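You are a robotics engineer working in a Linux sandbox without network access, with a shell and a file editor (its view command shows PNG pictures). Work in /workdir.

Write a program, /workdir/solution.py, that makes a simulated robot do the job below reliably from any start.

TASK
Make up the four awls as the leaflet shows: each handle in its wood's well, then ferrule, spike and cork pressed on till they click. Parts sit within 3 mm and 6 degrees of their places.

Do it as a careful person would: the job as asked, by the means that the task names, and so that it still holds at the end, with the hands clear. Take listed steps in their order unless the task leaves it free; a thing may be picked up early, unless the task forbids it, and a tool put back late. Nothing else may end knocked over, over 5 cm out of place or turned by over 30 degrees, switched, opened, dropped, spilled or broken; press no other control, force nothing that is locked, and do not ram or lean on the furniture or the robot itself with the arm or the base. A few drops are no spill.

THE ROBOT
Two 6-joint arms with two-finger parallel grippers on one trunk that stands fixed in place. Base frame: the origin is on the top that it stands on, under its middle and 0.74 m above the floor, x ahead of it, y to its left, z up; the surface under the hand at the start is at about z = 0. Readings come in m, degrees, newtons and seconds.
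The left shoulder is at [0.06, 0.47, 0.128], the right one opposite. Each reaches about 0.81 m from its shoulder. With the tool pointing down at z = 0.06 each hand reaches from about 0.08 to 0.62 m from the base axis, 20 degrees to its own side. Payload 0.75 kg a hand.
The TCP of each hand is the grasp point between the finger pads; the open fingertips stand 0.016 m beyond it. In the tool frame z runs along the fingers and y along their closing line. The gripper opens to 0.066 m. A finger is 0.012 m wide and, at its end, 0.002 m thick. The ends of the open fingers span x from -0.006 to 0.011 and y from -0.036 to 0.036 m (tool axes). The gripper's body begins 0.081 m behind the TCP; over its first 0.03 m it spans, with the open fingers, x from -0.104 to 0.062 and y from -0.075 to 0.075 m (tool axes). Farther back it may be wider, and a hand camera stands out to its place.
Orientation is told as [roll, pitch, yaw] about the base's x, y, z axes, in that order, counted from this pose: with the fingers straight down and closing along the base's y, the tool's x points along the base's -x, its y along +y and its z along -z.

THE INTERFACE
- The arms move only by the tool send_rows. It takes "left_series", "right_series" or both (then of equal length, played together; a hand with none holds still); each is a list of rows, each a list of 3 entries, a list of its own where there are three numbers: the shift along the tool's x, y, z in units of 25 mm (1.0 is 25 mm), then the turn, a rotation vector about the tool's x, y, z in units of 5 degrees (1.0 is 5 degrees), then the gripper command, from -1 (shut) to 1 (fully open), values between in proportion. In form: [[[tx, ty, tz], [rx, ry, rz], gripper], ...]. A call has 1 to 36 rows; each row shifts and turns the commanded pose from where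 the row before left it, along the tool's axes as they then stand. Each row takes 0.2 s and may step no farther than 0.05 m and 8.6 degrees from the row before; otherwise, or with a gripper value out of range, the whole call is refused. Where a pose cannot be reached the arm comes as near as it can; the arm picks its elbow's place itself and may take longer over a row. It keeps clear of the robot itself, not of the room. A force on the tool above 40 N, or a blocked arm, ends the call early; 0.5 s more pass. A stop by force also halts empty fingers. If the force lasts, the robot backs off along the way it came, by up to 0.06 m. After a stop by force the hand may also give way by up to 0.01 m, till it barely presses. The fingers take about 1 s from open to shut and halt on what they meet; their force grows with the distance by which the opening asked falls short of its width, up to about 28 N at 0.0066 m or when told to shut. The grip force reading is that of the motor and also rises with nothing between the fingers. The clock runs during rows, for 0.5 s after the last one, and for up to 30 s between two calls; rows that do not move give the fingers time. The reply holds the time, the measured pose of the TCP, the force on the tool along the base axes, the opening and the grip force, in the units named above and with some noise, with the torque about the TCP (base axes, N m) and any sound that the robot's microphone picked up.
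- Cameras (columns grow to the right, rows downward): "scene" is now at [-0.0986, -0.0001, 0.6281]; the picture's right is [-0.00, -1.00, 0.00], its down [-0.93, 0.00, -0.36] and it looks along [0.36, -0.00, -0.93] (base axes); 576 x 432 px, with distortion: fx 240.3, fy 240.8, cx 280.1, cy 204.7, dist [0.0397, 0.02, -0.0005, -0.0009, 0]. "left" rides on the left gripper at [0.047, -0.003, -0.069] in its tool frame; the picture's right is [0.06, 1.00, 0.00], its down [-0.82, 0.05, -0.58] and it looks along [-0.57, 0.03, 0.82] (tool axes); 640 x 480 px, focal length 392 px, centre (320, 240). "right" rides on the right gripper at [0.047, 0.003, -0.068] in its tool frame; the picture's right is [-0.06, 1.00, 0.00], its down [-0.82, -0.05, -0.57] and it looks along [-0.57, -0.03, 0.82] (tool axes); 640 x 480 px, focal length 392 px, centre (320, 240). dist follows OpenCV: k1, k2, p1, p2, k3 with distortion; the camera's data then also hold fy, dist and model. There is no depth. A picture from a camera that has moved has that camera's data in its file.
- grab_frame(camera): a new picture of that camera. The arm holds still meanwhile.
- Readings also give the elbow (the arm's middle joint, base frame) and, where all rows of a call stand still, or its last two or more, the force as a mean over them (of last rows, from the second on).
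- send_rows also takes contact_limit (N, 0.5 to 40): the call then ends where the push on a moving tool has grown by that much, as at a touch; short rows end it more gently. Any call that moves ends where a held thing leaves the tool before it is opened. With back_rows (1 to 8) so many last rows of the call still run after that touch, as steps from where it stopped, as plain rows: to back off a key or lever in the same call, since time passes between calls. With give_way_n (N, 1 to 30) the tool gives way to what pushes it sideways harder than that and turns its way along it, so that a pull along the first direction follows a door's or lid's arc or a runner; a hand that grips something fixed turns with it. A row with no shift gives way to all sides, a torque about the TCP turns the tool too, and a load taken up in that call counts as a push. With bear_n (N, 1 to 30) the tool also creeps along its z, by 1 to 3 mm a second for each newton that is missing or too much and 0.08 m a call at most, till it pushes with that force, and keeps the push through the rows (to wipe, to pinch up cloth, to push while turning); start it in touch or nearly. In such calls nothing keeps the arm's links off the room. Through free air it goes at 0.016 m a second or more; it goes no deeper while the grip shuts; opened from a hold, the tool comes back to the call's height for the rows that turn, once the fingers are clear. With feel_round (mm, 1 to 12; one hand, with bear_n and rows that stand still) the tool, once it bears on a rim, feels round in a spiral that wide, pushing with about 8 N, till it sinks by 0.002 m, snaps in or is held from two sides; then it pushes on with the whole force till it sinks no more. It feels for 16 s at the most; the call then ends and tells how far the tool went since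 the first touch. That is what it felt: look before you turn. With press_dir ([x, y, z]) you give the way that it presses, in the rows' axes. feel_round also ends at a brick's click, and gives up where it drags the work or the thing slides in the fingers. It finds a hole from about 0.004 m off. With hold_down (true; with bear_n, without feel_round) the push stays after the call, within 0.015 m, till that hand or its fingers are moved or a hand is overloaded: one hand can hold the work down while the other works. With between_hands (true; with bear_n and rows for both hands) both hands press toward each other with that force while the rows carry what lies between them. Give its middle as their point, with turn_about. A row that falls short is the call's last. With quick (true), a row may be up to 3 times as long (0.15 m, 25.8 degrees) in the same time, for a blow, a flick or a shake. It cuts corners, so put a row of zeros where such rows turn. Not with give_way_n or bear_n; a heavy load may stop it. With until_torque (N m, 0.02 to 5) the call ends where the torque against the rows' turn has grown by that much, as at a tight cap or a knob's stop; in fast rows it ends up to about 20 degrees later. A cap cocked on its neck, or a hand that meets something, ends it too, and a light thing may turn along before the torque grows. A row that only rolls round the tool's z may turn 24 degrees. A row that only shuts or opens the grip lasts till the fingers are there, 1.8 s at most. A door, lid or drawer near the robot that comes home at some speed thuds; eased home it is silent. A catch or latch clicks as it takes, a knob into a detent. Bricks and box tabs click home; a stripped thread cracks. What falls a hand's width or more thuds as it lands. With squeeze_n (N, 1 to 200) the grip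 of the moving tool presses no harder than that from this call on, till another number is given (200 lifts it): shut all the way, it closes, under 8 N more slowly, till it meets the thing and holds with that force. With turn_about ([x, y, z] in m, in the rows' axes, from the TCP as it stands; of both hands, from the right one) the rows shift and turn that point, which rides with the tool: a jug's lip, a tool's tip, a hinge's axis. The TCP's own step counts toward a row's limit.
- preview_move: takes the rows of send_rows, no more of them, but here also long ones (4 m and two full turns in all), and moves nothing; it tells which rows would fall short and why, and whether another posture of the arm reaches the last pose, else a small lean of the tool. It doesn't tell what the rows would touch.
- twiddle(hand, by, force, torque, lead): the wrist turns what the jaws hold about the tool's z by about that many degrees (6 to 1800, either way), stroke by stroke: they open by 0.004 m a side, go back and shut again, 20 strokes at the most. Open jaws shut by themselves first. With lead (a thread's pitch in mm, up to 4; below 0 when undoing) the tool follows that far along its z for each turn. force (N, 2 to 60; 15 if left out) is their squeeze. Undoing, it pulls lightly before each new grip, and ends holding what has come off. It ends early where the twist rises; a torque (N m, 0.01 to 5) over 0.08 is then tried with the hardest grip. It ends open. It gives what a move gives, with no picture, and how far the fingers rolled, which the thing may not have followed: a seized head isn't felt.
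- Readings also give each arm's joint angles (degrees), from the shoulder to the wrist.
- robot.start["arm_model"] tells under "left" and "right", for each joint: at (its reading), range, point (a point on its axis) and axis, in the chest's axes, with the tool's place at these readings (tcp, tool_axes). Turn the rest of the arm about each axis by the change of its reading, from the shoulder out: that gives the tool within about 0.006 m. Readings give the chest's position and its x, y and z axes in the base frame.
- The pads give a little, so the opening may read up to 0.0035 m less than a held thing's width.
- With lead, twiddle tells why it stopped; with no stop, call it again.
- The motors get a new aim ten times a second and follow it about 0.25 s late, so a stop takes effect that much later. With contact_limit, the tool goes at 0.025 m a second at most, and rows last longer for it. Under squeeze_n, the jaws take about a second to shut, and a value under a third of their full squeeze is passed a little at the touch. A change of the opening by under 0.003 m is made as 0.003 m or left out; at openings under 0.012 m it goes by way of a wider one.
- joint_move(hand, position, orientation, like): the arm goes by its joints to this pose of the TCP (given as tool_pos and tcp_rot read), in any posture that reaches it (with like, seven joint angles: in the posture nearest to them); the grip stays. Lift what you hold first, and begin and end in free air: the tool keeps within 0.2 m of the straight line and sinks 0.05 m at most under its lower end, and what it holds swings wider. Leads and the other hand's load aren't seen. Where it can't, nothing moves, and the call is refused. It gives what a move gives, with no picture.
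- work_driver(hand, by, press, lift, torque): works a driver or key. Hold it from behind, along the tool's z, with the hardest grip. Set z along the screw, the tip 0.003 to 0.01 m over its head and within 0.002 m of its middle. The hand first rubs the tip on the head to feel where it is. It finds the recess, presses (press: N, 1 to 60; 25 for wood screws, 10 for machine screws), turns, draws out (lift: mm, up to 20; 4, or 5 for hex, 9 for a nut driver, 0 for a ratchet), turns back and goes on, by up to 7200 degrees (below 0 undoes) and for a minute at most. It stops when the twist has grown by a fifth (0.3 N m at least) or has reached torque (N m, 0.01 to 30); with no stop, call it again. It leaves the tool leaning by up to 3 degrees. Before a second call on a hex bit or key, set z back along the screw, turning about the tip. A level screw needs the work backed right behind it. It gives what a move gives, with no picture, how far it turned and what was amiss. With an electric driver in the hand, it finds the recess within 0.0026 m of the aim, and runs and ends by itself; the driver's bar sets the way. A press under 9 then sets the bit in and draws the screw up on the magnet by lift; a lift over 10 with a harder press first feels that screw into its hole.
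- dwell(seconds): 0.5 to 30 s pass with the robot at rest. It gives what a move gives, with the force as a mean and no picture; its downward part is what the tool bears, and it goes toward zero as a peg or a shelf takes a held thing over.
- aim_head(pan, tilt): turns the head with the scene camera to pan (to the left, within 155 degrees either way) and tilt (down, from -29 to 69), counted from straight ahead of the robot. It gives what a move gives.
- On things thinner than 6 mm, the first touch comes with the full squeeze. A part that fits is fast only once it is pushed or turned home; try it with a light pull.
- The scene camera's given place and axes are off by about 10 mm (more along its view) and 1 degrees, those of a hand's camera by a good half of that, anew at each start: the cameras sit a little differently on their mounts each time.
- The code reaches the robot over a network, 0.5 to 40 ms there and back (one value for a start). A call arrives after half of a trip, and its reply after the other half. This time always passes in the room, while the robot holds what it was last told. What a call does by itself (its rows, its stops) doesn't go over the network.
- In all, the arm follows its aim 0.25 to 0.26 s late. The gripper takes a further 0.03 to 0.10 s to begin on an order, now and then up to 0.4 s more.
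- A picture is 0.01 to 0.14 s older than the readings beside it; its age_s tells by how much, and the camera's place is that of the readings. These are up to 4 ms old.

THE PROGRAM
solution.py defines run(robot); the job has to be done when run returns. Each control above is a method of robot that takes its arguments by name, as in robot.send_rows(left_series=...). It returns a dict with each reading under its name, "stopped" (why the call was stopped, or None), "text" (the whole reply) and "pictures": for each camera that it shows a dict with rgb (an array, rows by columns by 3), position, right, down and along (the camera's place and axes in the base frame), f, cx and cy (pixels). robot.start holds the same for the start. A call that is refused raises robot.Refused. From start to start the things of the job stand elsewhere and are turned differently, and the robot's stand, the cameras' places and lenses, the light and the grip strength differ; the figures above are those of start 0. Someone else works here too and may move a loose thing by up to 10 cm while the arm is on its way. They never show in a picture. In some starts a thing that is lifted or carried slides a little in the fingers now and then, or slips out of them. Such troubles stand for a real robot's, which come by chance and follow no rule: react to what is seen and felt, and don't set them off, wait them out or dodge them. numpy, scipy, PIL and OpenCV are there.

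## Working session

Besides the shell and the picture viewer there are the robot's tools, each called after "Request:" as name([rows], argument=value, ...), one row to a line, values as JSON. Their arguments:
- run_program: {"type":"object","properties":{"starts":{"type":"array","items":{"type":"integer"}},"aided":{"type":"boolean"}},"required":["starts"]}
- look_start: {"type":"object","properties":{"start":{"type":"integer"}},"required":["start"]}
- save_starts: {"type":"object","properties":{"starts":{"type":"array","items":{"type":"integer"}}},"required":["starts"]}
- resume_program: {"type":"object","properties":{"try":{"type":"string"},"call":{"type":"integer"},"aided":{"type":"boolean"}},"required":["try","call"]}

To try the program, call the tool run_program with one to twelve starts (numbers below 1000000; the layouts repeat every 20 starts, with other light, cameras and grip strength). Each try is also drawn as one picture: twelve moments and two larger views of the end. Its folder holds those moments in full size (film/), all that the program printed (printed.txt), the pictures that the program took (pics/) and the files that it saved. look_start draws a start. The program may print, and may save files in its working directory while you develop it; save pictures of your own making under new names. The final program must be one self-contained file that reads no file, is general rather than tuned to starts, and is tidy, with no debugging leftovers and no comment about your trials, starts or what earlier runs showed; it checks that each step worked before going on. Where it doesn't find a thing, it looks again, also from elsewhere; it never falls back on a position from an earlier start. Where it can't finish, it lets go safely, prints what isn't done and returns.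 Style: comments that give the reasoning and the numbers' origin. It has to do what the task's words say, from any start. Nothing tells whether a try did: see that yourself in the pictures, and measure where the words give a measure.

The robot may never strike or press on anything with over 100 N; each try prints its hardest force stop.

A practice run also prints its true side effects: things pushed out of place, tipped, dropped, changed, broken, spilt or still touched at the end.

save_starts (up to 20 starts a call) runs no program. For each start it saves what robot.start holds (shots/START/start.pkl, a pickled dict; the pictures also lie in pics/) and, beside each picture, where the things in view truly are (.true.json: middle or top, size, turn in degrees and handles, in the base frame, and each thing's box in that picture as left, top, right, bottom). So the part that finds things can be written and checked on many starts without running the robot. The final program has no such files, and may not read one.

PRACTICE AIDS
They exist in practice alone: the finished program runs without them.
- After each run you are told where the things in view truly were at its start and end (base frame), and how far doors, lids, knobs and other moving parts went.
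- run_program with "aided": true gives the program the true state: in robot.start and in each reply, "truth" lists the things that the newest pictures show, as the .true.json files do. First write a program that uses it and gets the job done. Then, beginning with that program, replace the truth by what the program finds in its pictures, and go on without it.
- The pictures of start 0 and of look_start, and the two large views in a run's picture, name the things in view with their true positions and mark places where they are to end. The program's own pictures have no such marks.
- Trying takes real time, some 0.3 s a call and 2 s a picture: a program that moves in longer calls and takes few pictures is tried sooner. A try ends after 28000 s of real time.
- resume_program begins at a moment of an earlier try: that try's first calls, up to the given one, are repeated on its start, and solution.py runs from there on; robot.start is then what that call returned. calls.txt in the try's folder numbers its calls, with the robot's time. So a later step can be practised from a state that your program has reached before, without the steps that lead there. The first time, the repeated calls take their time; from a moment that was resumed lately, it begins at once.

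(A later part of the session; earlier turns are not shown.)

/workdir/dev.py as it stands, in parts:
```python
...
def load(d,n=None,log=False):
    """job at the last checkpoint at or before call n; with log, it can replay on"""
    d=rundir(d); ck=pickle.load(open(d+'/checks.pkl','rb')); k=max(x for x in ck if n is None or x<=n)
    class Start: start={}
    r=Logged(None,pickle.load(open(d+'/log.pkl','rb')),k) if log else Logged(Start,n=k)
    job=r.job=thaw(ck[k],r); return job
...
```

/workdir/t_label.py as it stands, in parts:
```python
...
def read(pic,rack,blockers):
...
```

```bash
cd /workdir && cat > /tmp/h145.py <<'E'
import pickle, numpy as np
log=pickle.load(open('runs/050_start145/log.pkl','rb'))
log = log if isinstance(log,dict) else log[0]
for n in sorted(log):
    name,kw,rep=log[n]
    t=rep.get('text','')
    if 'click' in t or 'snap' in t or 'hear' in t: print(n,[l for l in t.split('\n') if 'click' in l or 'snap' in l or 'hear' in l])
last={}
for n in sorted(log):
    if n<655: continue
    name,kw,rep=log[n]
    for t in rep.get('truth') or []:
        if ('cork' in t['name'] or 'spike' in t['name'] or 'ferrule' in t['name'] or 'handle' in t['name']) and t['centre'][2]>0.04:
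            v=(tuple(np.round(np.array(t['centre'])*1e3,1)), t.get('tilt'))
            k=t['name']
            if last.get(k)!=v and ('cork' in k): print(n,k,v)
            last[k]=v
print(last)
E
./py /tmp/h145.py | cut -c1-1500
```

```text
300 ['heard: snap']
350 ['heard: snap']
398 ['heard: snap']
451 ['heard: snap']
517 ['heard: snap']
559 ['heard: snap']
600 ['heard: snap']
643 ['heard: snap']
690 ['heard: snap']
739 ['heard: snap']
788 ['heard: snap']
659 cork guard ((np.float64(213.0), np.float64(-12.0), np.float64(58.0)), 94)
661 cork guard ((np.float64(364.0), np.float64(98.0), np.float64(268.0)), 4)
662 cork guard ((np.float64(376.0), np.float64(90.0), np.float64(220.0)), 2)
663 cork guard ((np.float64(376.0), np.float64(91.0), np.float64(219.0)), 2)
665 cork guard ((np.float64(369.0), np.float64(86.0), np.float64(172.0)), 2)
667 cork guard ((np.float64(369.0), np.float64(86.0), np.float64(167.0)), 3)
668 cork guard ((np.float64(369.0), np.float64(86.0), np.float64(163.0)), 3)
670 cork guard ((np.float64(369.0), np.float64(87.0), np.float64(160.0)), 2)
671 cork guard ((np.float64(368.0), np.float64(87.0), np.float64(155.0)), 3)
672 cork guard ((np.float64(369.0), np.float64(86.0), np.float64(154.0)), 3)
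673 cork guard ((np.float64(368.0), np.float64(86.0), np.float64(154.0)), 3)
675 cork guard ((np.float64(368.0), np.float64(86.0), np.float64(154.0)), 0)
687 cork guard ((np.float64(368.0), np.float64(86.0), np.float64(154.0)), 1)
688 cork guard ((np.float64(367.0), np.float64(87.0), np.float64(154.0)), 2)
689 cork guard ((np.float64(367.0), np.float64(87.0), np.float64(154.0)), 3)
690 cork guard ((np.float64(368.0), np.float64(86.0), np.float64(153.0)), 2)
691 cork guard ((np.float64(368.0), np.float64(87.0), np.float64(153.0)), 0)
692 cork guard ((np.float64(368.0), np.float64(86.0), np.float64(153.0)), 0)
707 cork guard ((np.float64(312.0), np.float64(-198.0), np.float64(61.0)), 91)
708 cork guard ((np.float64(368.0), np.float64(86.0), np.float64(153.0)), 0)
708 cork guard ((np.float64(312.0), np.float64(-198.0), np.float64(61.0)), 91)
709 cork guard ((np.float64(368.0), np.float64(86.0), np.float64(153.0)), 0)
709 cork guard ((np.float64(363.0), np.float64(-67.0), np.float64(221.0)), 1)
710 cork guard ((np.float64(368.0), np.float64(86.0), np.float64(153.0)), 0)
710 cork guard ((np.float64(363.0), np.float64(-67.0), np.float64(221.0)), 1)
711 cork guard ((np.float64(368.0), np.float64(86.0), np.float64(153.0)), 0)
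711 cork guard ((np.float64(363.0), np.float64(-67.0), np.float64(221.0)), 1)
712 cork guard ((np.float64(368.0), np.float64(86.0), np.float64(153.0)), 0)
712 cork guard ((np.float64(368.0), np.float64(-42.0), np.float64(175.0)), 1)
713 cork guard ((np.float64(368.0), np.float64(86.0), np.float64(153.0)), 0)
713 cork guard ((np.float64(368.0), np.float64(-42.0), np.float64(175.0)), 1)
714 cork guard ((np.float64(368.0), np.float64(86.0), np.float64(153.0)), 0)
714 cork guard ((np.float64(367.0), np.float64(-45.0), np.float64(173.0)), 1)
715 cork guard ((np.float64(368.0), np.float64(86.0), np.float64(153.0)), 0)
715 cork guard ((np.float64(367.0), np.float64(-45.0), np.float64(172.0)), 1)
716 cork guard ((np.float64(368.0), np.float64(86.0), np.float64(153.0)), 0)
716 cork guard ((np.float64(367.0), np.float64(-45.0), np.float64(166.0)), 1)
717 cork guard ((np.float64(368.0), np.float64(86.0), np.float64(153.0)), 0)
717 cork guard ((np.float64(368.0), np.float64(-44.0), np.float64(162.0)), 1)
718 cork guard ((np.float64(368.0), np.float64(86.0), np.float64(153.0)), 0)
718 cork guard ((np.float64(368.0), np.float64(-44.0), np.float64(162.0)), 1)
719 cork guard ((np.float64(368.0), np.float64(86.0), np.float64(153.0)), 0)
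719 cork guard ((np.float64(367.0), np.float64(-44.0), np.float64(157.0)), 1)
720 cork guard ((np.float64(368.0), np.float64(86.0), np.float64(153.0)), 0)
720 cork guard ((np.float64(367.0), np.float64(-44.0), np.float64(154.0)), 1)
721 cork guard ((np.float64(368.0), np.float64(86.0), np.float64(153.0)), 0)
721 cork guard ((np.float64(367.0), np.float64(-45.0), np.float64(154.0)), 0)
722 cork guard ((np.float64(368.0), np.float64(86.0), np.float64(153.0)), 0)
722 cork guard ((np.float64(368.0), np.float64(-45.0), np.float64(155.0)), 1)
723 cork guard ((np.float64(368.0), np.float64(86.0), np.float64(153.0)), 0)
723 cork guard ((np.float64(368.0), np.float64(-45.0), np.float64(155.0)), 1)
724 cork guard ((np.float64(368.0), np.float64(86.0), np.float64(153.0)), 0)
724 cork guard ((np.float64(368.0), np.float64(-42.0), np.float64(154.0)), 0)
725 cork guard ((np.float64(368.0), np.float64(86.0), np.float64(153.0)), 0)
725 cork guard ((np.float64(368.0), np.float64(-42.0), np.float64(154.0)), 0)
726 cork guard ((np.float64(368.0), np.float64(86.0), np.float64(153.0)), 0)
726 cork guard ((np.float64(368.0), np.float64(-42.0), np.float64(154.0)), 0)
727 cork guard ((np.float64(368.0), np.float64(86.0), np.float64(153.0)), 0)
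727 cork guard ((np.float64(368.0), np.float64(-42.0), np.float64(154.0)), 0)
728 cork guard ((np.float64(368.0), np.float64(86.0), np.float64(153.0)), 0)
728 cork guard ((np.float64(368.0), np.float64(-42.0), np.float64(154.0)), 0)
729 cork guard ((np.float64(368.0), np.float64(86.0), np.float64(153.0)), 0)
729 cork guard ((np.float64(368.0), np.float64(-42.0), np.float64(154.0)), 0)
730 cork guard ((np.float64(368.0), np.float64(86.0), np.float64(153.0)), 0)
730 cork guard ((np.float64(368.0), np.float64(-42.0), np.float64(154.0)), 0)
731 cork guard ((np.float64(368.0), np.float64(86.0), np.float64(153.0)), 0)
731 cork guard ((np.float64(368.0), np.float64(-42.0), np.float64(154.0)), 0)
732 cork guard ((np.float64(368.0), np.float64(86.0), np.float64(153.0)), 0)
732 cork guard ((np.float64(368.0), np.float64(-42.0), np.float64(154.0)), 0)
733 cork guard ((np.float64(368.0), np.float64(86.0), np.float64(153.0)), 0)
733 cork guard ((np.float64(368.0), np.float64(-42.0), np.float64(154.0)), 0)
734 cork guard ((np.float64(368.0), np.float64(86.0), np.float64(153.0)), 0)
734 cork guard ((np.float64(368.0), np.float64(-41.0), np.float64(154.0)), 0)
735 cork guard ((np.float64(368.0), np.float64(86.0), np.float64(153.0)), 0)
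735 cork guard ((np.float64(368.0), np.float64(-42.0), np.float64(154.0)), 1)
736 cork guard ((np.float64(368.0), np.float64(86.0), np.float64(153.0)), 0)
736 cork guard ((np.float64(369.0), np.float64(-42.0), np.float64(154.0)), 0)
737 cork guard ((np.float64(368.0), np.float64(86.0), np.float64(153.0)), 0)
737 cork guard ((np.float64(368.0), np.float64(-42.0), np.float64(154.0)), 4)
738 cork guard ((np.float64(368.0), np.float64(86.0), np.float64(153.0)), 0)
738 cork guard ((np.float64(368.0), np.float64(-42.0), np.float64(154.0)), 5)
739 cork guard ((np.float64(368.0), np.float64(86.0), np.float64(153.0)), 0)
739 cork guard ((np.float64(368.0), np.float64(-43.0), np.float64(153.0)), 2)
740 cork guard ((np.float64(368.0), np.float64(86.0), np.float64(153.0)), 0)
740 cork guard ((np.float64(368.0), np.float64(-42.0), np.float64(153.0)), 0)
741 cork guard ((np.float64(368.0), np.float64(86.0), np.float64(153.0)), 0)
741 cork guard ((np.float64(368.0), np.float64(-42.0), np.float64(153.0)), 0)
742 cork guard ((np.float64(368.0), np.float64(86.0), np.float64(153.0)), 0)
742 cork guard ((np.float64(368.0), np.float64(-42.0), np.float64(153.0)), 0)
743 cork guard ((np.float64(368.0), np.float64(86.0), np.float64(153.0)), 0)
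743 cork guard ((np.float64(368.0), np.float64(-42.0), np.float64(153.0)), 0)
744 cork guard ((np.float64(368.0), np.float64(86.0), np.float64(153.0)), 0)
744 cork guard ((np.float64(368.0), np.float64(-42.0), np.float64(153.0)), 0)
745 cork guard ((np.float64(368.0), np.float64(86.0), np.float64(153.0)), 0)
745 cork guard ((np.float64(368.0), np.float64(-42.0), np.float64(153.0)), 0)
746 cork guard ((np.float64(368.0), np.float64(86.0), np.float64(153.0)), 0)
746 cork guard ((np.float64(368.0), np.float64(-42.0), np.float64(153.0)), 0)
747 cork guard ((np.float64(368.0), np.float64(86.0), np.float64(153.0)), 0)
747 cork guard ((np.float64(368.0), np.float64(-42.0), np.float64(153.0)), 0)
748 cork guard ((np.float64(368.0), np.float64(86.0), np.float64(153.0)), 0)
748 cork guard ((np.float64(368.0), np.float64(-42.0), np.float64(153.0)), 0)
749 cork guard ((np.float64(368.0), np.float64(86.0), np.float64(153.0)), 0)
749 cork guard ((np.float64(368.0), np.float64(-42.0), np.float64(153.0)), 0)
750 cork guard ((np.float64(368.0), np.float64(86.0), np.float64(153.0)), 0)
750 cork guard ((np.float64(368.0), np.float64(-42.0), np.float64(153.0)), 0)
751 cork guard ((np.float64(368.0), np.float64(86.0), np.float64(153.0)), 0)
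751 cork guard ((np.float64(368.0), np.float64(-42.0), np.float64(153.0)), 0)
752 cork guard ((np.float64(368.0), np.float64(86.0), np.float64(153.0)), 0)
752 cork guard ((np.float64(368.0), np.float64(-42.0), np.float64(153.0)), 0)
753 cork guard ((np.float64(368.0), np.float64(86.0), np.float64(153.0)), 0)
753 cork guard ((np.float64(368.0), np.float64(-42.0), np.float64(153.0)), 0)
754 cork guard ((np.float64(368.0), np.float64(86.0), np.float64(153.0)), 0)
754 cork guard ((np.float64(368.0), np.float64(-42.0), np.float64(153.0)), 0)
754 cork guard ((np.float64(264.0), np.float64(-259.0), np.float64(61.0)), 90)
755 cork guard ((np.float64(368.0), np.float64(86.0), np.float64(153.0)), 0)
755 cork guard ((np.float64(368.0), np.float64(-42.0), np.float64(153.0)), 0)
755 cork guard ((np.float64(264.0), np.float64(-259.0), np.float64(61.0)), 90)
756 cork guard ((np.float64(368.0), np.float64(86.0), np.float64(153.0)), 0)
756 cork guard ((np.float64(368.0), np.float64(-42.0), np.float64(153.0)), 0)
756 cork guard ((np.float64(364.0), np.float64(-131.0), np.float64(223.0)), 2)
757 cork guard ((np.float64(368.0), np.float64(86.0), np.float64(153.0)), 0)
757 cork guard ((np.float64(368.0), np.float64(-42.0), np.float64(153.0)), 0)
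757 cork guard ((np.float64(364.0), np.float64(-131.0), np.float64(223.0)), 2)
758 cork guard ((np.float64(368.0), np.float64(86.0), np.float64(153.0)), 0)
758 cork guard ((np.float64(368.0), np.float64(-42.0), np.float64(153.0)), 0)
758 cork guard ((np.float64(364.0), np.float64(-131.0), np.float64(223.0)), 2)
759 cork guard ((np.float64(368.0), np.float64(86.0), np.float64(153.0)), 0)
759 cork guard ((np.float64(368.0), np.float64(-42.0), np.float64(153.0)), 0)
759 cork guard ((np.float64(370.0), np.float64(-106.0), np.float64(177.0)), 2)
760 cork guard ((np.float64(368.0), np.float64(86.0), np.float64(153.0)), 0)
760 cork guard ((np.float64(368.0), np.float64(-42.0), np.float64(153.0)), 0)
760 cork guard ((np.float64(370.0), np.float64(-106.0), np.float64(177.0)), 2)
761 cork guard ((np.float64(368.0), np.float64(86.0), np.float64(153.0)), 0)
761 cork guard ((np.float64(368.0), np.float64(-42.0), np.float64(153.0)), 0)
761 cork guard ((np.float64(369.0), np.float64(-107.0), np.float64(173.0)), 2)
762 cork guard ((np.float64(368.0), np.float64(86.0), np.float64(153.0)), 0)
762 cork guard ((np.float64(368.0), np.float64(-42.0), np.float64(153.0)), 0)
762 cork guard ((np.float64(368.0), np.float64(-107.0), np.float64(175.0)), 2)
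763 cork guard ((np.float64(368.0), np.float64(86.0), np.float64(153.0)), 0)
763 cork guard ((np.float64(368.0), np.float64(-42.0), np.float64(153.0)), 0)
763 cork guard ((np.float64(369.0), np.float64(-107.0), np.float64(169.0)), 2)
764 cork guard ((np.float64(368.0), np.float64(86.0), np.float64(153.0)), 0)
764 cork guard ((np.float64(368.0), np.float64(-42.0), np.float64(153.0)), 0)
764 cork guard ((np.float64(368.0), np.float64(-107.0), np.float64(165.0)), 3)
765 cork guard ((np.float64(368.0), np.float64(86.0), np.float64(153.0)), 0)
765 cork guard ((np.float64(368.0), np.float64(-42.0), np.float64(153.0)), 0)
765 cork guard ((np.float64(368.0), np.float64(-107.0), np.float64(165.0)), 3)
766 cork guard ((np.float64(368.0), np.float64(86.0), np.float64(153.0)), 0)
766 cork guard ((np.float64(368.0), np.float64(-42.0), np.float64(153.0)), 0)
766 cork guard ((np.float64(367.0), np.float64(-107.0), np.float64(161.0)), 2)
767 cork guard ((np.float64(368.0), np.float64(86.0), np.float64(153.0)), 0)
767 cork guard ((np.float64(368.0), np.float64(-42.0), np.float64(153.0)), 0)
767 cork guard ((np.float64(368.0), np.float64(-108.0), np.float64(157.0)), 2)
768 cork guard ((np.float64(368.0), np.float64(86.0), np.float64(153.0)), 0)
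768 cork guard ((np.float64(368.0), np.float64(-42.0), np.float64(153.0)), 0)
768 cork guard ((np.float64(368.0), np.float64(-106.0), np.float64(155.0)), 3)
769 cork guard ((np.float64(368.0), np.float64(86.0), np.float64(153.0)), 0)
769 cork guard ((np.float64(368.0), np.float64(-42.0), np.float64(153.0)), 0)
769 cork guard ((np.float64(369.0), np.float64(-106.0), np.float64(154.0)), 3)
770 cork guard ((np.float64(368.0), np.float64(86.0), np.float64(153.0)), 0)
770 cork guard ((np.float64(368.0), np.float64(-42.0), np.float64(153.0)), 0)
770 cork guard ((np.float64(369.0), np.float64(-106.0), np.float64(154.0)), 2)
771 cork guard ((np.float64(368.0), np.float64(86.0), np.float64(153.0)), 0)
771 cork guard ((np.float64(368.0), np.float64(-42.0), np.float64(153.0)), 0)
771 cork guard ((np.float64(369.0), np.float64(-106.0), np.float64(154.0)), 3)
772 cork guard ((np.float64(368.0), np.float64(86.0), np.float64(153.0)), 0)
772 cork guard ((np.float64(368.0), np.float64(-42.0), np.float64(153.0)), 0)
772 cork guard ((np.float64(368.0), np.float64(-106.0), np.float64(154.0)), 0)
773 cork guard ((np.float64(368.0), np.float64(86.0), np.float64(153.0)), 0)
773 cork guard ((np.float64(368.0), np.float64(-42.0), np.float64(153.0)), 0)
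773 cork guard ((np.float64(368.0), np.float64(-106.0), np.float64(154.0)), 0)
774 cork guard ((np.float64(368.0), np.float64(86.0), np.float64(153.0)), 0)
774 cork guard ((np.float64(368.0), np.float64(-42.0), np.float64(153.0)), 0)
774 cork guard ((np.float64(368.0), np.float64(-106.0), np.float64(154.0)), 0)
775 cork guard ((np.float64(368.0), np.float64(86.0), np.float64(153.0)), 0)
775 cork guard ((np.float64(368.0), np.float64(-42.0), np.float64(153.0)), 0)
775 cork guard ((np.float64(368.0), np.float64(-106.0), np.float64(154.0)), 0)
776 cork guard ((np.float64(368.0), np.float64(86.0), np.float64(153.0)), 0)
776 cork guard ((np.float64(368.0), np.float64(-42.0), np.float64(153.0)), 0)
776 cork guard ((np.float64(368.0), np.float64(-106.0), np.float64(154.0)), 0)
777 cork guard ((np.float64(368.0), np.float64(86.0), np.float64(153.0)), 0)
777 cork guard ((np.float64(368.0), np.float64(-42.0), np.float64(153.0)), 0)
777 cork guard ((np.float64(368.0), np.float64(-106.0), np.float64(154.0)), 0)
778 cork guard ((np.float64(368.0), np.float64(86.0), np.float64(153.0)), 0)
778 cork guard ((np.float64(368.0), np.float64(-42.0), np.float64(153.0)), 0)
778 cork guard ((np.float64(368.0), np.float64(-106.0), np.float64(154.0)), 0)
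779 cork guard ((np.float64(368.0), np.float64(86.0), np.float64(153.0)), 0)
779 cork guard ((np.float64(368.0), np.float64(-42.0), np.float64(153.0)), 0)
779 cork guard ((np.float64(368.0), np.float64(-106.0), np.float64(154.0)), 0)
780 cork guard ((np.float64(368.0), np.float64(86.0), np.float64(153.0)), 0)
780 cork guard ((np.float64(368.0), np.float64(-42.0), np.float64(153.0)), 0)
< truncated lines 203-508 >
... guard ((np.float64(368.0), np.float64(-106.0), np.float64(153.0)), 0)
867 cork guard ((np.float64(368.0), np.float64(22.0), np.float64(153.0)), 0)
867 cork guard ((np.float64(368.0), np.float64(86.0), np.float64(153.0)), 0)
867 cork guard ((np.float64(368.0), np.float64(-42.0), np.float64(153.0)), 0)
867 cork guard ((np.float64(368.0), np.float64(-106.0), np.float64(153.0)), 0)
868 cork guard ((np.float64(368.0), np.float64(22.0), np.float64(153.0)), 0)
868 cork guard ((np.float64(368.0), np.float64(86.0), np.float64(153.0)), 0)
868 cork guard ((np.float64(368.0), np.float64(-42.0), np.float64(153.0)), 0)
868 cork guard ((np.float64(368.0), np.float64(-106.0), np.float64(153.0)), 0)
869 cork guard ((np.float64(368.0), np.float64(22.0), np.float64(153.0)), 0)
869 cork guard ((np.float64(368.0), np.float64(86.0), np.float64(153.0)), 0)
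869 cork guard ((np.float64(368.0), np.float64(-42.0), np.float64(153.0)), 0)
869 cork guard ((np.float64(368.0), np.float64(-106.0), np.float64(153.0)), 0)
870 cork guard ((np.float64(368.0), np.float64(22.0), np.float64(153.0)), 0)
870 cork guard ((np.float64(368.0), np.float64(86.0), np.float64(153.0)), 0)
870 cork guard ((np.float64(368.0), np.float64(-42.0), np.float64(153.0)), 0)
870 cork guard ((np.float64(368.0), np.float64(-106.0), np.float64(153.0)), 0)
871 cork guard ((np.float64(368.0), np.float64(22.0), np.float64(153.0)), 0)
871 cork guard ((np.float64(368.0), np.float64(86.0), np.float64(153.0)), 0)
871 cork guard ((np.float64(368.0), np.float64(-42.0), np.float64(153.0)), 0)
871 cork guard ((np.float64(368.0), np.float64(-106.0), np.float64(153.0)), 0)
872 cork guard ((np.float64(368.0), np.float64(22.0), np.float64(153.0)), 0)
872 cork guard ((np.float64(368.0), np.float64(86.0), np.float64(153.0)), 0)
872 cork guard ((np.float64(368.0), np.float64(-42.0), np.float64(153.0)), 0)
872 cork guard ((np.float64(368.0), np.float64(-106.0), np.float64(153.0)), 0)
873 cork guard ((np.float64(368.0), np.float64(22.0), np.float64(153.0)), 0)
873 cork guard ((np.float64(368.0), np.float64(86.0), np.float64(153.0)), 0)
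873 cork guard ((np.float64(368.0), np.float64(-42.0), np.float64(153.0)), 0)
873 cork guard ((np.float64(368.0), np.float64(-106.0), np.float64(153.0)), 0)
874 cork guard ((np.float64(368.0), np.float64(22.0), np.float64(153.0)), 0)
874 cork guard ((np.float64(368.0), np.float64(86.0), np.float64(153.0)), 0)
874 cork guard ((np.float64(368.0), np.float64(-42.0), np.float64(153.0)), 0)
874 cork guard ((np.float64(368.0), np.float64(-106.0), np.float64(153.0)), 0)
875 cork guard ((np.float64(368.0), np.float64(22.0), np.float64(153.0)), 0)
875 cork guard ((np.float64(368.0), np.float64(86.0), np.float64(153.0)), 0)
875 cork guard ((np.float64(368.0), np.float64(-42.0), np.float64(153.0)), 0)
875 cork guard ((np.float64(368.0), np.float64(-106.0), np.float64(153.0)), 0)
876 cork guard ((np.float64(368.0), np.float64(22.0), np.float64(153.0)), 0)
876 cork guard ((np.float64(368.0), np.float64(86.0), np.float64(153.0)), 0)
876 cork guard ((np.float64(368.0), np.float64(-42.0), np.float64(153.0)), 0)
876 cork guard ((np.float64(368.0), np.float64(-106.0), np.float64(153.0)), 0)
877 cork guard ((np.float64(368.0), np.float64(22.0), np.float64(153.0)), 0)
877 cork guard ((np.float64(368.0), np.float64(86.0), np.float64(153.0)), 0)
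877 cork guard ((np.float64(368.0), np.float64(-42.0), np.float64(153.0)), 0)
877 cork guard ((np.float64(368.0), np.float64(-106.0), np.float64(153.0)), 0)
878 cork guard ((np.float64(368.0), np.float64(22.0), np.float64(153.0)), 0)
878 cork guard ((np.float64(368.0), np.float64(86.0), np.float64(153.0)), 0)
878 cork guard ((np.float64(368.0), np.float64(-42.0), np.float64(153.0)), 0)
878 cork guard ((np.float64(368.0), np.float64(-106.0), np.float64(153.0)), 0)
879 cork guard ((np.float64(368.0), np.float64(22.0), np.float64(153.0)), 0)
879 cork guard ((np.float64(368.0), np.float64(86.0), np.float64(153.0)), 0)
879 cork guard ((np.float64(368.0), np.float64(-42.0), np.float64(153.0)), 0)
879 cork guard ((np.float64(368.0), np.float64(-106.0), np.float64(153.0)), 0)
880 cork guard ((np.float64(368.0), np.float64(22.0), np.float64(153.0)), 2)
880 cork guard ((np.float64(368.0), np.float64(86.0), np.float64(153.0)), 0)
880 cork guard ((np.float64(368.0), np.float64(-42.0), np.float64(153.0)), 0)
880 cork guard ((np.float64(368.0), np.float64(-106.0), np.float64(153.0)), 0)
881 cork guard ((np.float64(368.0), np.float64(23.0), np.float64(153.0)), 4)
881 cork guard ((np.float64(368.0), np.float64(86.0), np.float64(153.0)), 0)
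881 cork guard ((np.float64(368.0), np.float64(-42.0), np.float64(153.0)), 0)
881 cork guard ((np.float64(368.0), np.float64(-106.0), np.float64(153.0)), 0)
882 cork guard ((np.float64(368.0), np.float64(22.0), np.float64(153.0)), 3)
882 cork guard ((np.float64(368.0), np.float64(86.0), np.float64(153.0)), 0)
882 cork guard ((np.float64(368.0), np.float64(-42.0), np.float64(153.0)), 0)
882 cork guard ((np.float64(368.0), np.float64(-106.0), np.float64(153.0)), 0)
883 cork guard ((np.float64(368.0), np.float64(21.0), np.float64(152.0)), 6)
883 cork guard ((np.float64(368.0), np.float64(86.0), np.float64(153.0)), 0)
883 cork guard ((np.float64(368.0), np.float64(-42.0), np.float64(153.0)), 0)
883 cork guard ((np.float64(368.0), np.float64(-106.0), np.float64(153.0)), 0)
884 cork guard ((np.float64(368.0), np.float64(21.0), np.float64(152.0)), 6)
884 cork guard ((np.float64(368.0), np.float64(86.0), np.float64(153.0)), 0)
884 cork guard ((np.float64(368.0), np.float64(-42.0), np.float64(153.0)), 0)
884 cork guard ((np.float64(368.0), np.float64(-106.0), np.float64(153.0)), 0)
885 cork guard ((np.float64(368.0), np.float64(23.0), np.float64(152.0)), 6)
885 cork guard ((np.float64(368.0), np.float64(86.0), np.float64(153.0)), 0)
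885 cork guard ((np.float64(368.0), np.float64(-42.0), np.float64(153.0)), 0)
885 cork guard ((np.float64(368.0), np.float64(-106.0), np.float64(153.0)), 0)
886 cork guard ((np.float64(369.0), np.float64(22.0), np.float64(152.0)), 7)
886 cork guard ((np.float64(368.0), np.float64(86.0), np.float64(153.0)), 0)
886 cork guard ((np.float64(368.0), np.float64(-42.0), np.float64(153.0)), 0)
886 cork guard ((np.float64(368.0), np.float64(-106.0), np.float64(153.0)), 0)
887 cork guard ((np.float64(368.0), np.float64(21.0), np.float64(152.0)), 8)
887 cork guard ((np.float64(368.0), np.float64(86.0), np.float64(153.0)), 0)
887 cork guard ((np.float64(368.0), np.float64(-42.0), np.float64(153.0)), 0)
887 cork guard ((np.float64(368.0), np.float64(-106.0), np.float64(153.0)), 0)
888 cork guard ((np.float64(368.0), np.float64(22.0), np.float64(152.0)), 7)
888 cork guard ((np.float64(368.0), np.float64(86.0), np.float64(153.0)), 0)
888 cork guard ((np.float64(368.0), np.float64(-42.0), np.float64(153.0)), 0)
888 cork guard ((np.float64(368.0), np.float64(-106.0), np.float64(153.0)), 0)
889 cork guard ((np.float64(368.0), np.float64(22.0), np.float64(152.0)), 8)
889 cork guard ((np.float64(368.0), np.float64(86.0), np.float64(153.0)), 0)
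889 cork guard ((np.float64(368.0), np.float64(-42.0), np.float64(153.0)), 0)
889 cork guard ((np.float64(368.0), np.float64(-106.0), np.float64(153.0)), 0)
890 cork guard ((np.float64(368.0), np.float64(22.0), np.float64(152.0)), 8)
890 cork guard ((np.float64(368.0), np.float64(86.0), np.float64(153.0)), 0)
890 cork guard ((np.float64(368.0), np.float64(-42.0), np.float64(153.0)), 0)
890 cork guard ((np.float64(368.0), np.float64(-106.0), np.float64(153.0)), 0)
891 cork guard ((np.float64(368.0), np.float64(22.0), np.float64(152.0)), 8)
891 cork guard ((np.float64(368.0), np.float64(86.0), np.float64(153.0)), 0)
891 cork guard ((np.float64(368.0), np.float64(-42.0), np.float64(153.0)), 0)
891 cork guard ((np.float64(368.0), np.float64(-106.0), np.float64(153.0)), 0)
892 cork guard ((np.float64(368.0), np.float64(23.0), np.float64(152.0)), 6)
892 cork guard ((np.float64(368.0), np.float64(86.0), np.float64(153.0)), 0)
892 cork guard ((np.float64(368.0), np.float64(-42.0), np.float64(153.0)), 0)
892 cork guard ((np.float64(368.0), np.float64(-106.0), np.float64(153.0)), 0)
893 cork guard ((np.float64(368.0), np.float64(22.0), np.float64(153.0)), 3)
893 cork guard ((np.float64(368.0), np.float64(86.0), np.float64(153.0)), 0)
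893 cork guard ((np.float64(368.0), np.float64(-42.0), np.float64(153.0)), 0)
893 cork guard ((np.float64(368.0), np.float64(-106.0), np.float64(153.0)), 0)
894 cork guard ((np.float64(368.0), np.float64(22.0), np.float64(153.0)), 3)
894 cork guard ((np.float64(368.0), np.float64(86.0), np.float64(153.0)), 0)
894 cork guard ((np.float64(368.0), np.float64(-42.0), np.float64(153.0)), 0)
894 cork guard ((np.float64(368.0), np.float64(-106.0), np.float64(153.0)), 0)
895 cork guard ((np.float64(368.0), np.float64(22.0), np.float64(153.0)), 3)
895 cork guard ((np.float64(368.0), np.float64(86.0), np.float64(153.0)), 0)
895 cork guard ((np.float64(368.0), np.float64(-42.0), np.float64(153.0)), 0)
895 cork guard ((np.float64(368.0), np.float64(-106.0), np.float64(153.0)), 0)
896 cork guard ((np.float64(368.0), np.float64(22.0), np.float64(153.0)), 3)
896 cork guard ((np.float64(368.0), np.float64(86.0), np.float64(153.0)), 0)
896 cork guard ((np.float64(368.0), np.float64(-42.0), np.float64(153.0)), 0)
896 cork guard ((np.float64(368.0), np.float64(-106.0), np.float64(153.0)), 0)
897 cork guard ((np.float64(368.0), np.float64(22.0), np.float64(153.0)), 3)
897 cork guard ((np.float64(368.0), np.float64(86.0), np.float64(153.0)), 0)
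897 cork guard ((np.float64(368.0), np.float64(-42.0), np.float64(153.0)), 0)
897 cork guard ((np.float64(368.0), np.float64(-106.0), np.float64(153.0)), 0)
898 cork guard ((np.float64(368.0), np.float64(22.0), np.float64(153.0)), 3)
898 cork guard ((np.float64(368.0), np.float64(86.0), np.float64(153.0)), 0)
898 cork guard ((np.float64(368.0), np.float64(-42.0), np.float64(153.0)), 0)
898 cork guard ((np.float64(368.0), np.float64(-106.0), np.float64(153.0)), 0)
899 cork guard ((np.float64(368.0), np.float64(22.0), np.float64(153.0)), 3)
899 cork guard ((np.float64(368.0), np.float64(86.0), np.float64(153.0)), 0)
899 cork guard ((np.float64(368.0), np.float64(-42.0), np.float64(153.0)), 0)
899 cork guard ((np.float64(368.0), np.float64(-106.0), np.float64(153.0)), 0)
900 cork guard ((np.float64(368.0), np.float64(22.0), np.float64(153.0)), 3)
900 cork guard ((np.float64(368.0), np.float64(86.0), np.float64(153.0)), 0)
900 cork guard ((np.float64(368.0), np.float64(-42.0), np.float64(153.0)), 0)
900 cork guard ((np.float64(368.0), np.float64(-106.0), np.float64(153.0)), 0)
901 cork guard ((np.float64(368.0), np.float64(22.0), np.float64(153.0)), 3)
901 cork guard ((np.float64(368.0), np.float64(86.0), np.float64(153.0)), 0)
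901 cork guard ((np.float64(368.0), np.float64(-42.0), np.float64(153.0)), 0)
901 cork guard ((np.float64(368.0), np.float64(-106.0), np.float64(153.0)), 0)
902 cork guard ((np.float64(368.0), np.float64(22.0), np.float64(153.0)), 3)
902 cork guard ((np.float64(368.0), np.float64(86.0), np.float64(153.0)), 0)
902 cork guard ((np.float64(368.0), np.float64(-42.0), np.float64(153.0)), 0)
902 cork guard ((np.float64(368.0), np.float64(-106.0), np.float64(153.0)), 0)
903 cork guard ((np.float64(368.0), np.float64(22.0), np.float64(153.0)), 3)
903 cork guard ((np.float64(368.0), np.float64(86.0), np.float64(153.0)), 0)
903 cork guard ((np.float64(368.0), np.float64(-42.0), np.float64(153.0)), 0)
903 cork guard ((np.float64(368.0), np.float64(-106.0), np.float64(153.0)), 0)
904 cork guard ((np.float64(368.0), np.float64(22.0), np.float64(153.0)), 3)
904 cork guard ((np.float64(368.0), np.float64(86.0), np.float64(153.0)), 0)
904 cork guard ((np.float64(368.0), np.float64(-42.0), np.float64(153.0)), 0)
904 cork guard ((np.float64(368.0), np.float64(-106.0), np.float64(153.0)), 0)
905 cork guard ((np.float64(368.0), np.float64(22.0), np.float64(153.0)), 3)
905 cork guard ((np.float64(368.0), np.float64(86.0), np.float64(153.0)), 0)
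905 cork guard ((np.float64(368.0), np.float64(-42.0), np.float64(153.0)), 0)
905 cork guard ((np.float64(368.0), np.float64(-106.0), np.float64(153.0)), 0)
906 cork guard ((np.float64(368.0), np.float64(22.0), np.float64(153.0)), 3)
906 cork guard ((np.float64(368.0), np.float64(86.0), np.float64(153.0)), 0)
906 cork guard ((np.float64(368.0), np.float64(-42.0), np.float64(153.0)), 0)
906 cork guard ((np.float64(368.0), np.float64(-106.0), np.float64(153.0)), 0)
907 cork guard ((np.float64(368.0), np.float64(22.0), np.float64(153.0)), 3)
907 cork guard ((np.float64(368.0), np.float64(86.0), np.float64(153.0)), 0)
907 cork guard ((np.float64(368.0), np.float64(-42.0), np.float64(153.0)), 0)
907 cork guard ((np.float64(368.0), np.float64(-106.0), np.float64(153.0)), 0)
908 cork guard ((np.float64(368.0), np.float64(22.0), np.float64(153.0)), 3)
908 cork guard ((np.float64(368.0), np.float64(86.0), np.float64(153.0)), 0)
908 cork guard ((np.float64(368.0), np.float64(-42.0), np.float64(153.0)), 0)
908 cork guard ((np.float64(368.0), np.float64(-106.0), np.float64(153.0)), 0)
909 cork guard ((np.float64(368.0), np.float64(22.0), np.float64(153.0)), 3)
909 cork guard ((np.float64(368.0), np.float64(86.0), np.float64(153.0)), 0)
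909 cork guard ((np.float64(368.0), np.float64(-42.0), np.float64(153.0)), 0)
909 cork guard ((np.float64(368.0), np.float64(-106.0), np.float64(153.0)), 0)
910 cork guard ((np.float64(368.0), np.float64(22.0), np.float64(153.0)), 3)
910 cork guard ((np.float64(368.0), np.float64(86.0), np.float64(153.0)), 0)
910 cork guard ((np.float64(368.0), np.float64(-42.0), np.float64(153.0)), 0)
910 cork guard ((np.float64(368.0), np.float64(-106.0), np.float64(153.0)), 0)
911 cork guard ((np.float64(368.0), np.float64(22.0), np.float64(153.0)), 3)
911 cork guard ((np.float64(368.0), np.float64(86.0), np.float64(153.0)), 0)
911 cork guard ((np.float64(368.0), np.float64(-42.0), np.float64(153.0)), 0)
911 cork guard ((np.float64(368.0), np.float64(-106.0), np.float64(153.0)), 0)
912 cork guard ((np.float64(368.0), np.float64(22.0), np.float64(153.0)), 3)
912 cork guard ((np.float64(368.0), np.float64(86.0), np.float64(153.0)), 0)
912 cork guard ((np.float64(368.0), np.float64(-42.0), np.float64(153.0)), 0)
912 cork guard ((np.float64(368.0), np.float64(-106.0), np.float64(153.0)), 0)
{'blackwood handle': ((np.float64(368.0), np.float64(86.0), np.float64(50.0)), 0), 'boxwood handle': ((np.float64(368.0), np.float64(22.0), np.float64(50.0)), 0), 'padauk handle': ((np.float64(368.0), np.float64(-42.0), np.float64(50.0)), 0), 'purpleheart handle': ((np.float64(368.0), np.float64(-106.0), np.float64(50.0)), 0), 'brass ferrule': ((np.float64(368.0), np.float64(-106.0), np.float64(83.0)), 0), 'steel spike': ((np.float64(368.0), np.float64(86.0), np.float64(112.0)), 0), 'cork guard': ((np.float64(368.0), np.float64(-106.0), np.float64(153.0)), 0)}
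```

```bash
cd /workdir && cat > /tmp/h145.py <<'E'
import pickle, numpy as np
log=pickle.load(open('runs/050_start145/log.pkl','rb'))
log = log if isinstance(log,dict) else log[0]
prev=None
for n in sorted(log):
    if n<832: continue
    name,kw,rep=log[n]
    row=[]
    for t in rep.get('truth') or []:
        c=np.array(t['centre'])*1e3
        if abs(c[1]-22)<12 and abs(c[0]-368)<12 and c[2]>40 and 'rack' not in t['name']:
            row.append('%s %d %d %d t%s'%(t['name'].split()[0][:5],*np.round(c),t.get('tilt')))
    if row!=prev: print(n,' | '.join(row))
    prev=row
print([t for t in rep['truth'] if 'cork' in t['name']][0])
E
./py /tmp/h145.py | cut -c1-400; tail -5 runs/050_start145/printed.txt | cut -c1-300
```

```text
832 boxwo 368 22 50 t0 | cork 368 22 173 t2 | brass 368 22 83 t0 | steel 368 22 112 t0
833 boxwo 368 22 50 t0 | cork 368 22 166 t1 | brass 368 22 83 t0 | steel 368 22 112 t0
834 boxwo 368 22 50 t0 | cork 368 22 161 t0 | brass 368 22 83 t0 | steel 368 22 112 t0
836 boxwo 368 22 50 t0 | cork 367 22 157 t1 | brass 368 22 83 t0 | steel 368 22 112 t0
837 boxwo 368 22 50 t0 | cork 369 22 154 t1 | brass 368 22 83 t0 | steel 368 22 112 t0
838 boxwo 368 22 50 t0 | cork 368 22 154 t1 | brass 368 22 83 t0 | steel 368 22 112 t0
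839 boxwo 368 22 50 t0 | cork 369 22 154 t1 | brass 368 22 83 t0 | steel 368 22 112 t0
841 boxwo 368 22 50 t0 | cork 368 22 154 t0 | brass 368 22 83 t0 | steel 368 22 112 t0
854 boxwo 368 22 50 t0 | cork 369 21 154 t0 | brass 368 21 83 t0 | steel 369 21 112 t1
855 boxwo 368 22 50 t0 | cork 369 22 154 t0 | brass 368 22 83 t0 | steel 368 22 112 t0
856 boxwo 368 22 50 t0 | cork 369 22 154 t2 | brass 368 22 83 t0 | steel 368 22 112 t0
857 boxwo 368 22 50 t0 | cork 368 22 154 t4 | brass 368 22 83 t0 | steel 368 22 112 t0
858 boxwo 368 22 50 t0 | cork 368 22 152 t5 | brass 368 22 83 t0 | steel 368 22 112 t0
859 boxwo 368 22 50 t0 | cork 368 22 152 t6 | brass 368 22 83 t0 | steel 368 21 112 t0
860 boxwo 368 21 50 t1 | cork 368 21 152 t6 | brass 368 21 83 t1 | steel 368 21 112 t1
861 boxwo 368 22 50 t0 | cork 368 21 152 t6 | brass 368 21 83 t0 | steel 368 21 112 t0
862 boxwo 368 21 50 t1 | cork 369 20 152 t6 | brass 369 21 83 t1 | steel 369 21 112 t1
863 boxwo 368 21 50 t1 | cork 368 21 152 t7 | brass 368 21 83 t1 | steel 368 21 112 t1
864 boxwo 368 22 50 t0 | cork 368 21 152 t7 | brass 368 21 83 t0 | steel 369 21 112 t1
865 boxwo 368 21 50 t1 | cork 369 20 152 t4 | brass 369 21 83 t1 | steel 369 20 112 t1
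866 boxwo 368 22 50 t0 | cork 368 22 153 t0 | brass 368 22 83 t0 | steel 368 22 112 t0
880 boxwo 368 22 50 t0 | cork 368 22 153 t2 | brass 368 22 83 t0 | steel 368 22 112 t0
881 boxwo 368 22 50 t0 | cork 368 23 153 t4 | brass 368 22 83 t0 | steel 368 23 112 t0
882 boxwo 368 22 50 t0 | cork 368 22 153 t3 | brass 368 22 83 t0 | steel 368 22 112 t0
883 boxwo 368 22 50 t0 | cork 368 21 152 t6 | brass 368 22 83 t0 | steel 368 22 112 t0
885 boxwo 368 22 50 t0 | cork 368 23 152 t6 | brass 368 23 83 t0 | steel 368 23 112 t0
886 boxwo 368 22 50 t0 | cork 369 22 152 t7 | brass 369 22 83 t0 | steel 369 22 112 t0
887 boxwo 368 22 50 t0 | cork 368 21 152 t8 | brass 368 22 83 t0 | steel 368 22 112 t0
888 boxwo 368 22 50 t0 | cork 368 22 152 t7 | brass 368 22 83 t0 | steel 368 22 112 t0
889 boxwo 368 22 50 t0 | cork 368 22 152 t8 | brass 368 23 83 t0 | steel 368 23 112 t0
890 boxwo 368 22 50 t0 | cork 368 22 152 t8 | brass 368 22 83 t0 | steel 368 22 112 t0
892 boxwo 368 23 50 t0 | cork 368 23 152 t6 | brass 368 23 83 t0 | steel 369 23 112 t0
893 boxwo 368 22 50 t0 | cork 368 22 153 t3 | brass 368 22 83 t0 | steel 368 22 112 t0
{'name': 'cork guard', 'centre': [0.368, 0.022, 0.153], 'size': [0.017, 0.017, 0.024], 'yaw': -160.0, 'tilt': 3, 'foot_top_z': [0.14, 0.165]}
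[910] base 0.89 part 0.97 [  0.1  -0.0 133.0] [-0.8 -0.2]
[910] see cork 0.97
All four awls are made up.
spent 1280 of 1386 s, cpu 87, calls 912, t 1662
                                                                                                                                                                                                                                                                                                            
```

```bash
cd /workdir && grep "did not click\|no click was" runs/04[0-9]*/printed.txt runs/050*/printed.txt | grep -v "Setback:" | cut -c1-120; cat > /tmp/ck.py <<'E'
import pickle, numpy as np, glob, re, sys
for d in sorted(glob.glob('runs/049_*')+glob.glob('runs/050_*')):
    log=pickle.load(open(d+'/log.pkl','rb'))
    log = log if isinstance(log,dict) else log[0]
    txt=open(d+'/printed.txt').read()
    presses=[(int(a),int(b)) for a,b in re.findall(r'\[(\d+)\] press (\d+) ',txt)]
    groups=[]
    for n,f in presses:
        if f==3: groups.append([])
        groups[-1].append(n)
    out=[]
    for g in groups:
        rep=log[g[0]][2]; kw=log[g[0]][1]; side='left' if 'left_series' in kw else 'right'
        p=np.array(rep[side+'_tool_pos'])
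        if p[2]<0.16: continue
        s=[]
        for n in [g[0]-1]+g:
            r=log[n][2]
            c=[t for t in r.get('truth') or [] if 'cork' in t['name'] and t['centre'][2]>0.14]
            if not c: s.append('?'); continue
            c=min(c,key=lambda t:np.linalg.norm(np.array(t['centre'][:2])-p[:2]))
            s.append('%d%s%s'%(c['tilt'],{154:'',153:'.',152:':'}.get(round(c['centre'][2]*1e3),'?'),'*' if r.get('heard') else ''))
        rot=rep[side+'_tcp_rot']
        out.append('%s(%d) %s'%(side[0],np.hypot(rot[0],rot[1]),' '.join(s)))
    print(d[5:],' | '.join(out))
E
./py /tmp/ck.py | cut -c1-250
```

```text
runs/040_start18/printed.txt:[320] SETBACK the ferrule did not click
runs/040_start27/printed.txt:[514] SETBACK the ferrule did not click
runs/040_start34/printed.txt:[340] SETBACK the ferrule did not click
runs/041_start44/printed.txt:[838] SETBACK the cork did not click
runs/041_start46/printed.txt:[494] SETBACK the ferrule did not click
runs/041_start46/printed.txt:[522] SETBACK the ferrule did not click
runs/044_start109/printed.txt:[747] SETBACK the cork did not click
runs/046_start91/printed.txt:[660] SETBACK the cork did not click
runs/047_start80/printed.txt:[452] SETBACK the ferrule did not click
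runs/047_start80/printed.txt:[480] SETBACK the ferrule did not click
runs/047_start86/printed.txt:[500] SETBACK the ferrule did not click
runs/047_start86/printed.txt:[529] SETBACK the ferrule did not click
runs/047_start87/printed.txt:[449] SETBACK the ferrule did not click
runs/047_start87/printed.txt:[476] SETBACK the ferrule did not click
runs/050_start145/printed.txt:[869] SETBACK the cork did not click
runs/050_start145/printed.txt:The cork of the boxwood awl will go no farther, but no click was heard.
049_start123 l(4) ? ? ? ? | l(2) ? ? ? ? | r(7) ? ? ? | l(3) 1 1 1 1 1.* | l(3) 0 0 0.* | l(8) 1 3 3 5 4.* | l(3) 1 1 1 1.*
049_start132 l(5) ? ? ? ? ? | l(2) ? ? ? ? ? | l(1) ? ? ? ? | r(16) ? ? ? | l(1) 1 1 1 1.* | l(5) 1 1 3 2.* | l(1) 0 0 0 0.* | l(1) 1 1 1 0.*
049_start133 l(3) ? ? ? ? | r(12) ? ? ? | r(2) ? ? ? ? | l(4) 0 1 3 3 1.* | l(3) 1 1 1 1.* | r(1) 1 0 1 0.* | r(1) 1 1 0 0.*
049_start134 l(8) ? ? ? | r(6) ? ? ? | r(1) ? ? ? ? | r(11) 0 3 4 5. 4.* | l(14) 0 3 4 5 2.* | r(1) 0 0 0 0.* | l(3) 0 2 3 3 1.*
049_start135 l(3) ? ? ? ? ? | l(3) ? ? ? | r(2) ? ? ? ? | l(10) 0 2 3 2.* | l(3) 1 1 1 0.* | r(2) 1 2 0.* | l(4) 1 0 0 0.*
049_start136 l(2) ? ? | l(2) ? ? ? ? | r(15) ? ? ? ? | r(5) ? ? ? | l(10) 0 4 2.* | l(3) 1 1 1 1 1.* | l(2) 1 1 1.* | l(2) 1 1 1.*
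049_start137 r(20) ? ? ? ? | r(5) ? ? ? ? | r(0) ? ? ? ? | l(13) 0 4 5. 2.* | r(9) 0 2 3 2.* | l(4) 0 2 3 2.* | r(0) 0 0 0 0.*
049_start138 l(6) ? ? ? ? | r(19) ? ? ? | r(9) ? ? ? | r(1) ? ? ? | l(14) 0 2 4 6. 4:* | r(8) 1 3 4 5 4.* | r(1) 0 1 1 0.* | l(5) 0 4 1.*
049_start139 l(1) ? ? ? ? | l(1) ? ? ? ? | r(15) ? ? ? | r(6) ? ? ? ? | l(0) 0 1 1 1 1.* | l(0) 1 0 0 0.* | l(0) 1 1 1 0.* | l(10) 1 3 4 3.*
049_start84 l(5) ? ? ? ? | l(1) ? ? ? ? | r(15) ? ? ? | r(6) ? ? ? ? | l(1) 0 1 1 1.* | l(1) 1 1 1 0.* | l(1) 1 1 1 0.* | l(8) 2 2 5 3.*
050_start140 l(1) ? ? ? ? | l(1) ? ? ? ? | r(1) ? ? ? | r(4) 1 3 3 3.* | l(1) 1 1 0.* | l(9) 1 3 5 6.* | l(2) 1 1 1 1.*
050_start141 l(2) ? ? ? ? | l(7) ? ? ? ? | r(13) ? ? ? ? ? | l(11) 0 2 2 2.* | l(1) 1 1 1 0.* | l(21) 1 4 3.* | l(1) 0 1 1 0.*
050_start142 l(0) ? ? ? ? | r(6) ? ? ? ? | r(1) ? ? ? ? | r(0) ? ? ? ? ? | l(9) 1 2 4 4 2.* | r(0) 1 1 0 0.* | r(10) 0 1 3 2.* | l(0) 1 1 1 1.*
050_start143 l(4) ? ? ? ? | l(2) ? ? ? ? | r(16) ? ? ? ? | r(7) ? ? ? | l(3) 1 1 1 1.* | l(3) 1 1 1 1.* | l(8) 1 4 5 2.* | l(3) 1 1 1 1.*
050_start144 l(5) ? ? ? ? | l(1) ? ? ? ? ? | r(14) ? ? ? | r(6) ? ? ? ? | l(1) 1 1 1 0.* | l(0) 1 1 1.* | l(11) 0 1 1 2 2.* | l(8) 1 2 2.*
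050_start145 r(18) ? ? ? | r(9) ? ? ? | r(2) ? ? ? | l(6) 1 2 3 2.* | r(9) 0 4 5 2.* | r(2) 1 1 2 0.* | l(14) 0 2 4 5: 6: 6: 6: 6: 7: 7: | r(17) 3. 6: 6: 6: 7: 8: 7: 8: 8: 8:
050_start146 l(2) ? ? ? ? | r(0) ? ? ? ? ? | r(1) 0 1 0.* | l(4) 0 1 2 2.* | r(1) 1 1 1.* | l(2) 1 1 1 1.*
050_start147 l(2) ? ? ? ? | r(15) ? ? ? ? | l(2) 1 1 2 1.* | l(2) 1 1 1.* | l(2) 1 1 0.* | l(2) 1 2 1.*
050_start148 l(9) 0 1 2 4 1.* | l(4) 0 1 2 2 1.* | l(2) 1 1 0 0.* | l(14) 1 3 5 6. 4.*
050_start149 l(1) ? ? ? ? | l(2) ? ? ? ? | l(4) ? ? ? ? | r(12) ? ? ? | l(12) 0 1 3 4 0.* | l(8) 0 2 2.* | l(18) 0 4 3.* | l(4) 1 3 3 0.*
050_start150 l(3) ? ? ? ? | l(3) ? ? ? ? | l(3) ? ? ? | r(10) ? ? ? | l(2) 1 1 1 1.* | l(4) 1 1 1.* | l(15) 0 3 4 5 4.* | l(2) 0 1 1 1 1.*
050_start151 l(3) ? ? ? ? | l(3) ? ? ? ? ? | r(15) ? ? ? ? ? | l(7) 0 1 4 2.* | l(17) 0 4 5 6. 3.* | l(2) 0 0 0 0.* | l(2) 0 1 1 1 0.*
```

```bash
cd /workdir && grep -n "def choose_press" -A48 src/h_plan.py | grep -v '#D$' | cut -d- -f2- ; grep -n "CORKS\|CORK " src/*.py | grep -v '#D$' | cut -c1-200
```

```text
267:    def choose_press(self, part):
        """The arm, tool pose, point of the tool and opening for pressing a part home. The pads alone would
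        slip: so the fingertips bear on a ferrule's rim (astride the tenon) or on a cork's top, and a
        spike is pinched where it tapers."""
        kind, slants = part.kind, SLANTS[np.abs(SLANTS) < 60 * DEG]
        point = np.outer(4 * np.tanh(slants / (3 * DEG)), [MM, 0, 0]) + TIP  # the tips' lower edge
        station, opening = kind.shape.height + 1 * MM, 13.2 * MM if kind is FERRULES else 4 * MM
        if kind is SPIKES:
            point, station, opening = np.tile(PAD, (len(slants), 1)), 83 * MM, kind.opening
        stop, options = Stop(kind, pose(UP * kind.home), part.parent), []
        stop.depth = 0
        for arm in self.arms:
            cost, T = self.rate(arm, kind, stop, holds(station, slants, point), opening, self.bench.company(part.parent))
            cost += 0.3 * np.abs(arm.solve(T) - arm.q).max(1)
            options.append((cost.min(), arm, T[cost.argmin()], point[cost.argmin()], opening))
        best = min(options, key=lambda option: option[0])
        if best[0] == np.inf:
            raise Setback(f"the {kind.name} could not be reached for pressing")
        return best[1:]
src/c_vision.py:210:CORK = Turned([(0, 15), (2.7, 15), (2.7, 1.2), (3.8, 0, "sharp"), (8.1, 0, "sharp"), (8.7, 1.2), (7.5, 22.8), (6.9, 24, "sharp"),
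src/f_find.py:73:        if fallen == (self is CORKS):
src/f_find.py:89:CORKS = Kind("cork", CORK, [(0.54, 0.34, -0.24), (0.26, 0.08, 0.08)], (120, 1300), [(6, 10.5), (18, 10)], -3, 16, 14.6, 148, 133)
src/f_find.py:90:STEPS = (HANDLES, FERRULES, SPIKES, CORKS)  # in the leaflet's order
src/f_find.py:155:        if self.kind is CORKS:
src/f_find.py:302:        if seen < 0.65 or clarity < 1 or score < (0.68 if kind in (FERRULES, CORKS) else 0.55) + (1 - seen) / 2:
src/f_find.py:329:                rival = not thing or thing.kind in (kind, CORKS)
src/g_bench.py:194:        for kind in (HANDLES, CORKS, FERRULES):  # in doubt a handle is taken to stand, lest the hand knock it over
src/h_plan.py:129:        lying = kind is CORKS or part.slope < 75 * DEG  # a fallen part may have to be turned before it can be set up
src/h_plan.py:167:            future += [Part(kind, pose(UP * kind.home), goal.parent) for goal in goals for kind in (SPIKES, CORKS)]
src/i_job.py:306:        for cork in [part for part in self.bench.of_kind(CORKS) if part.clicked]:
src/i_job.py:351:                self.persist(lambda: self.advance(CORKS, early=True), 6)
```

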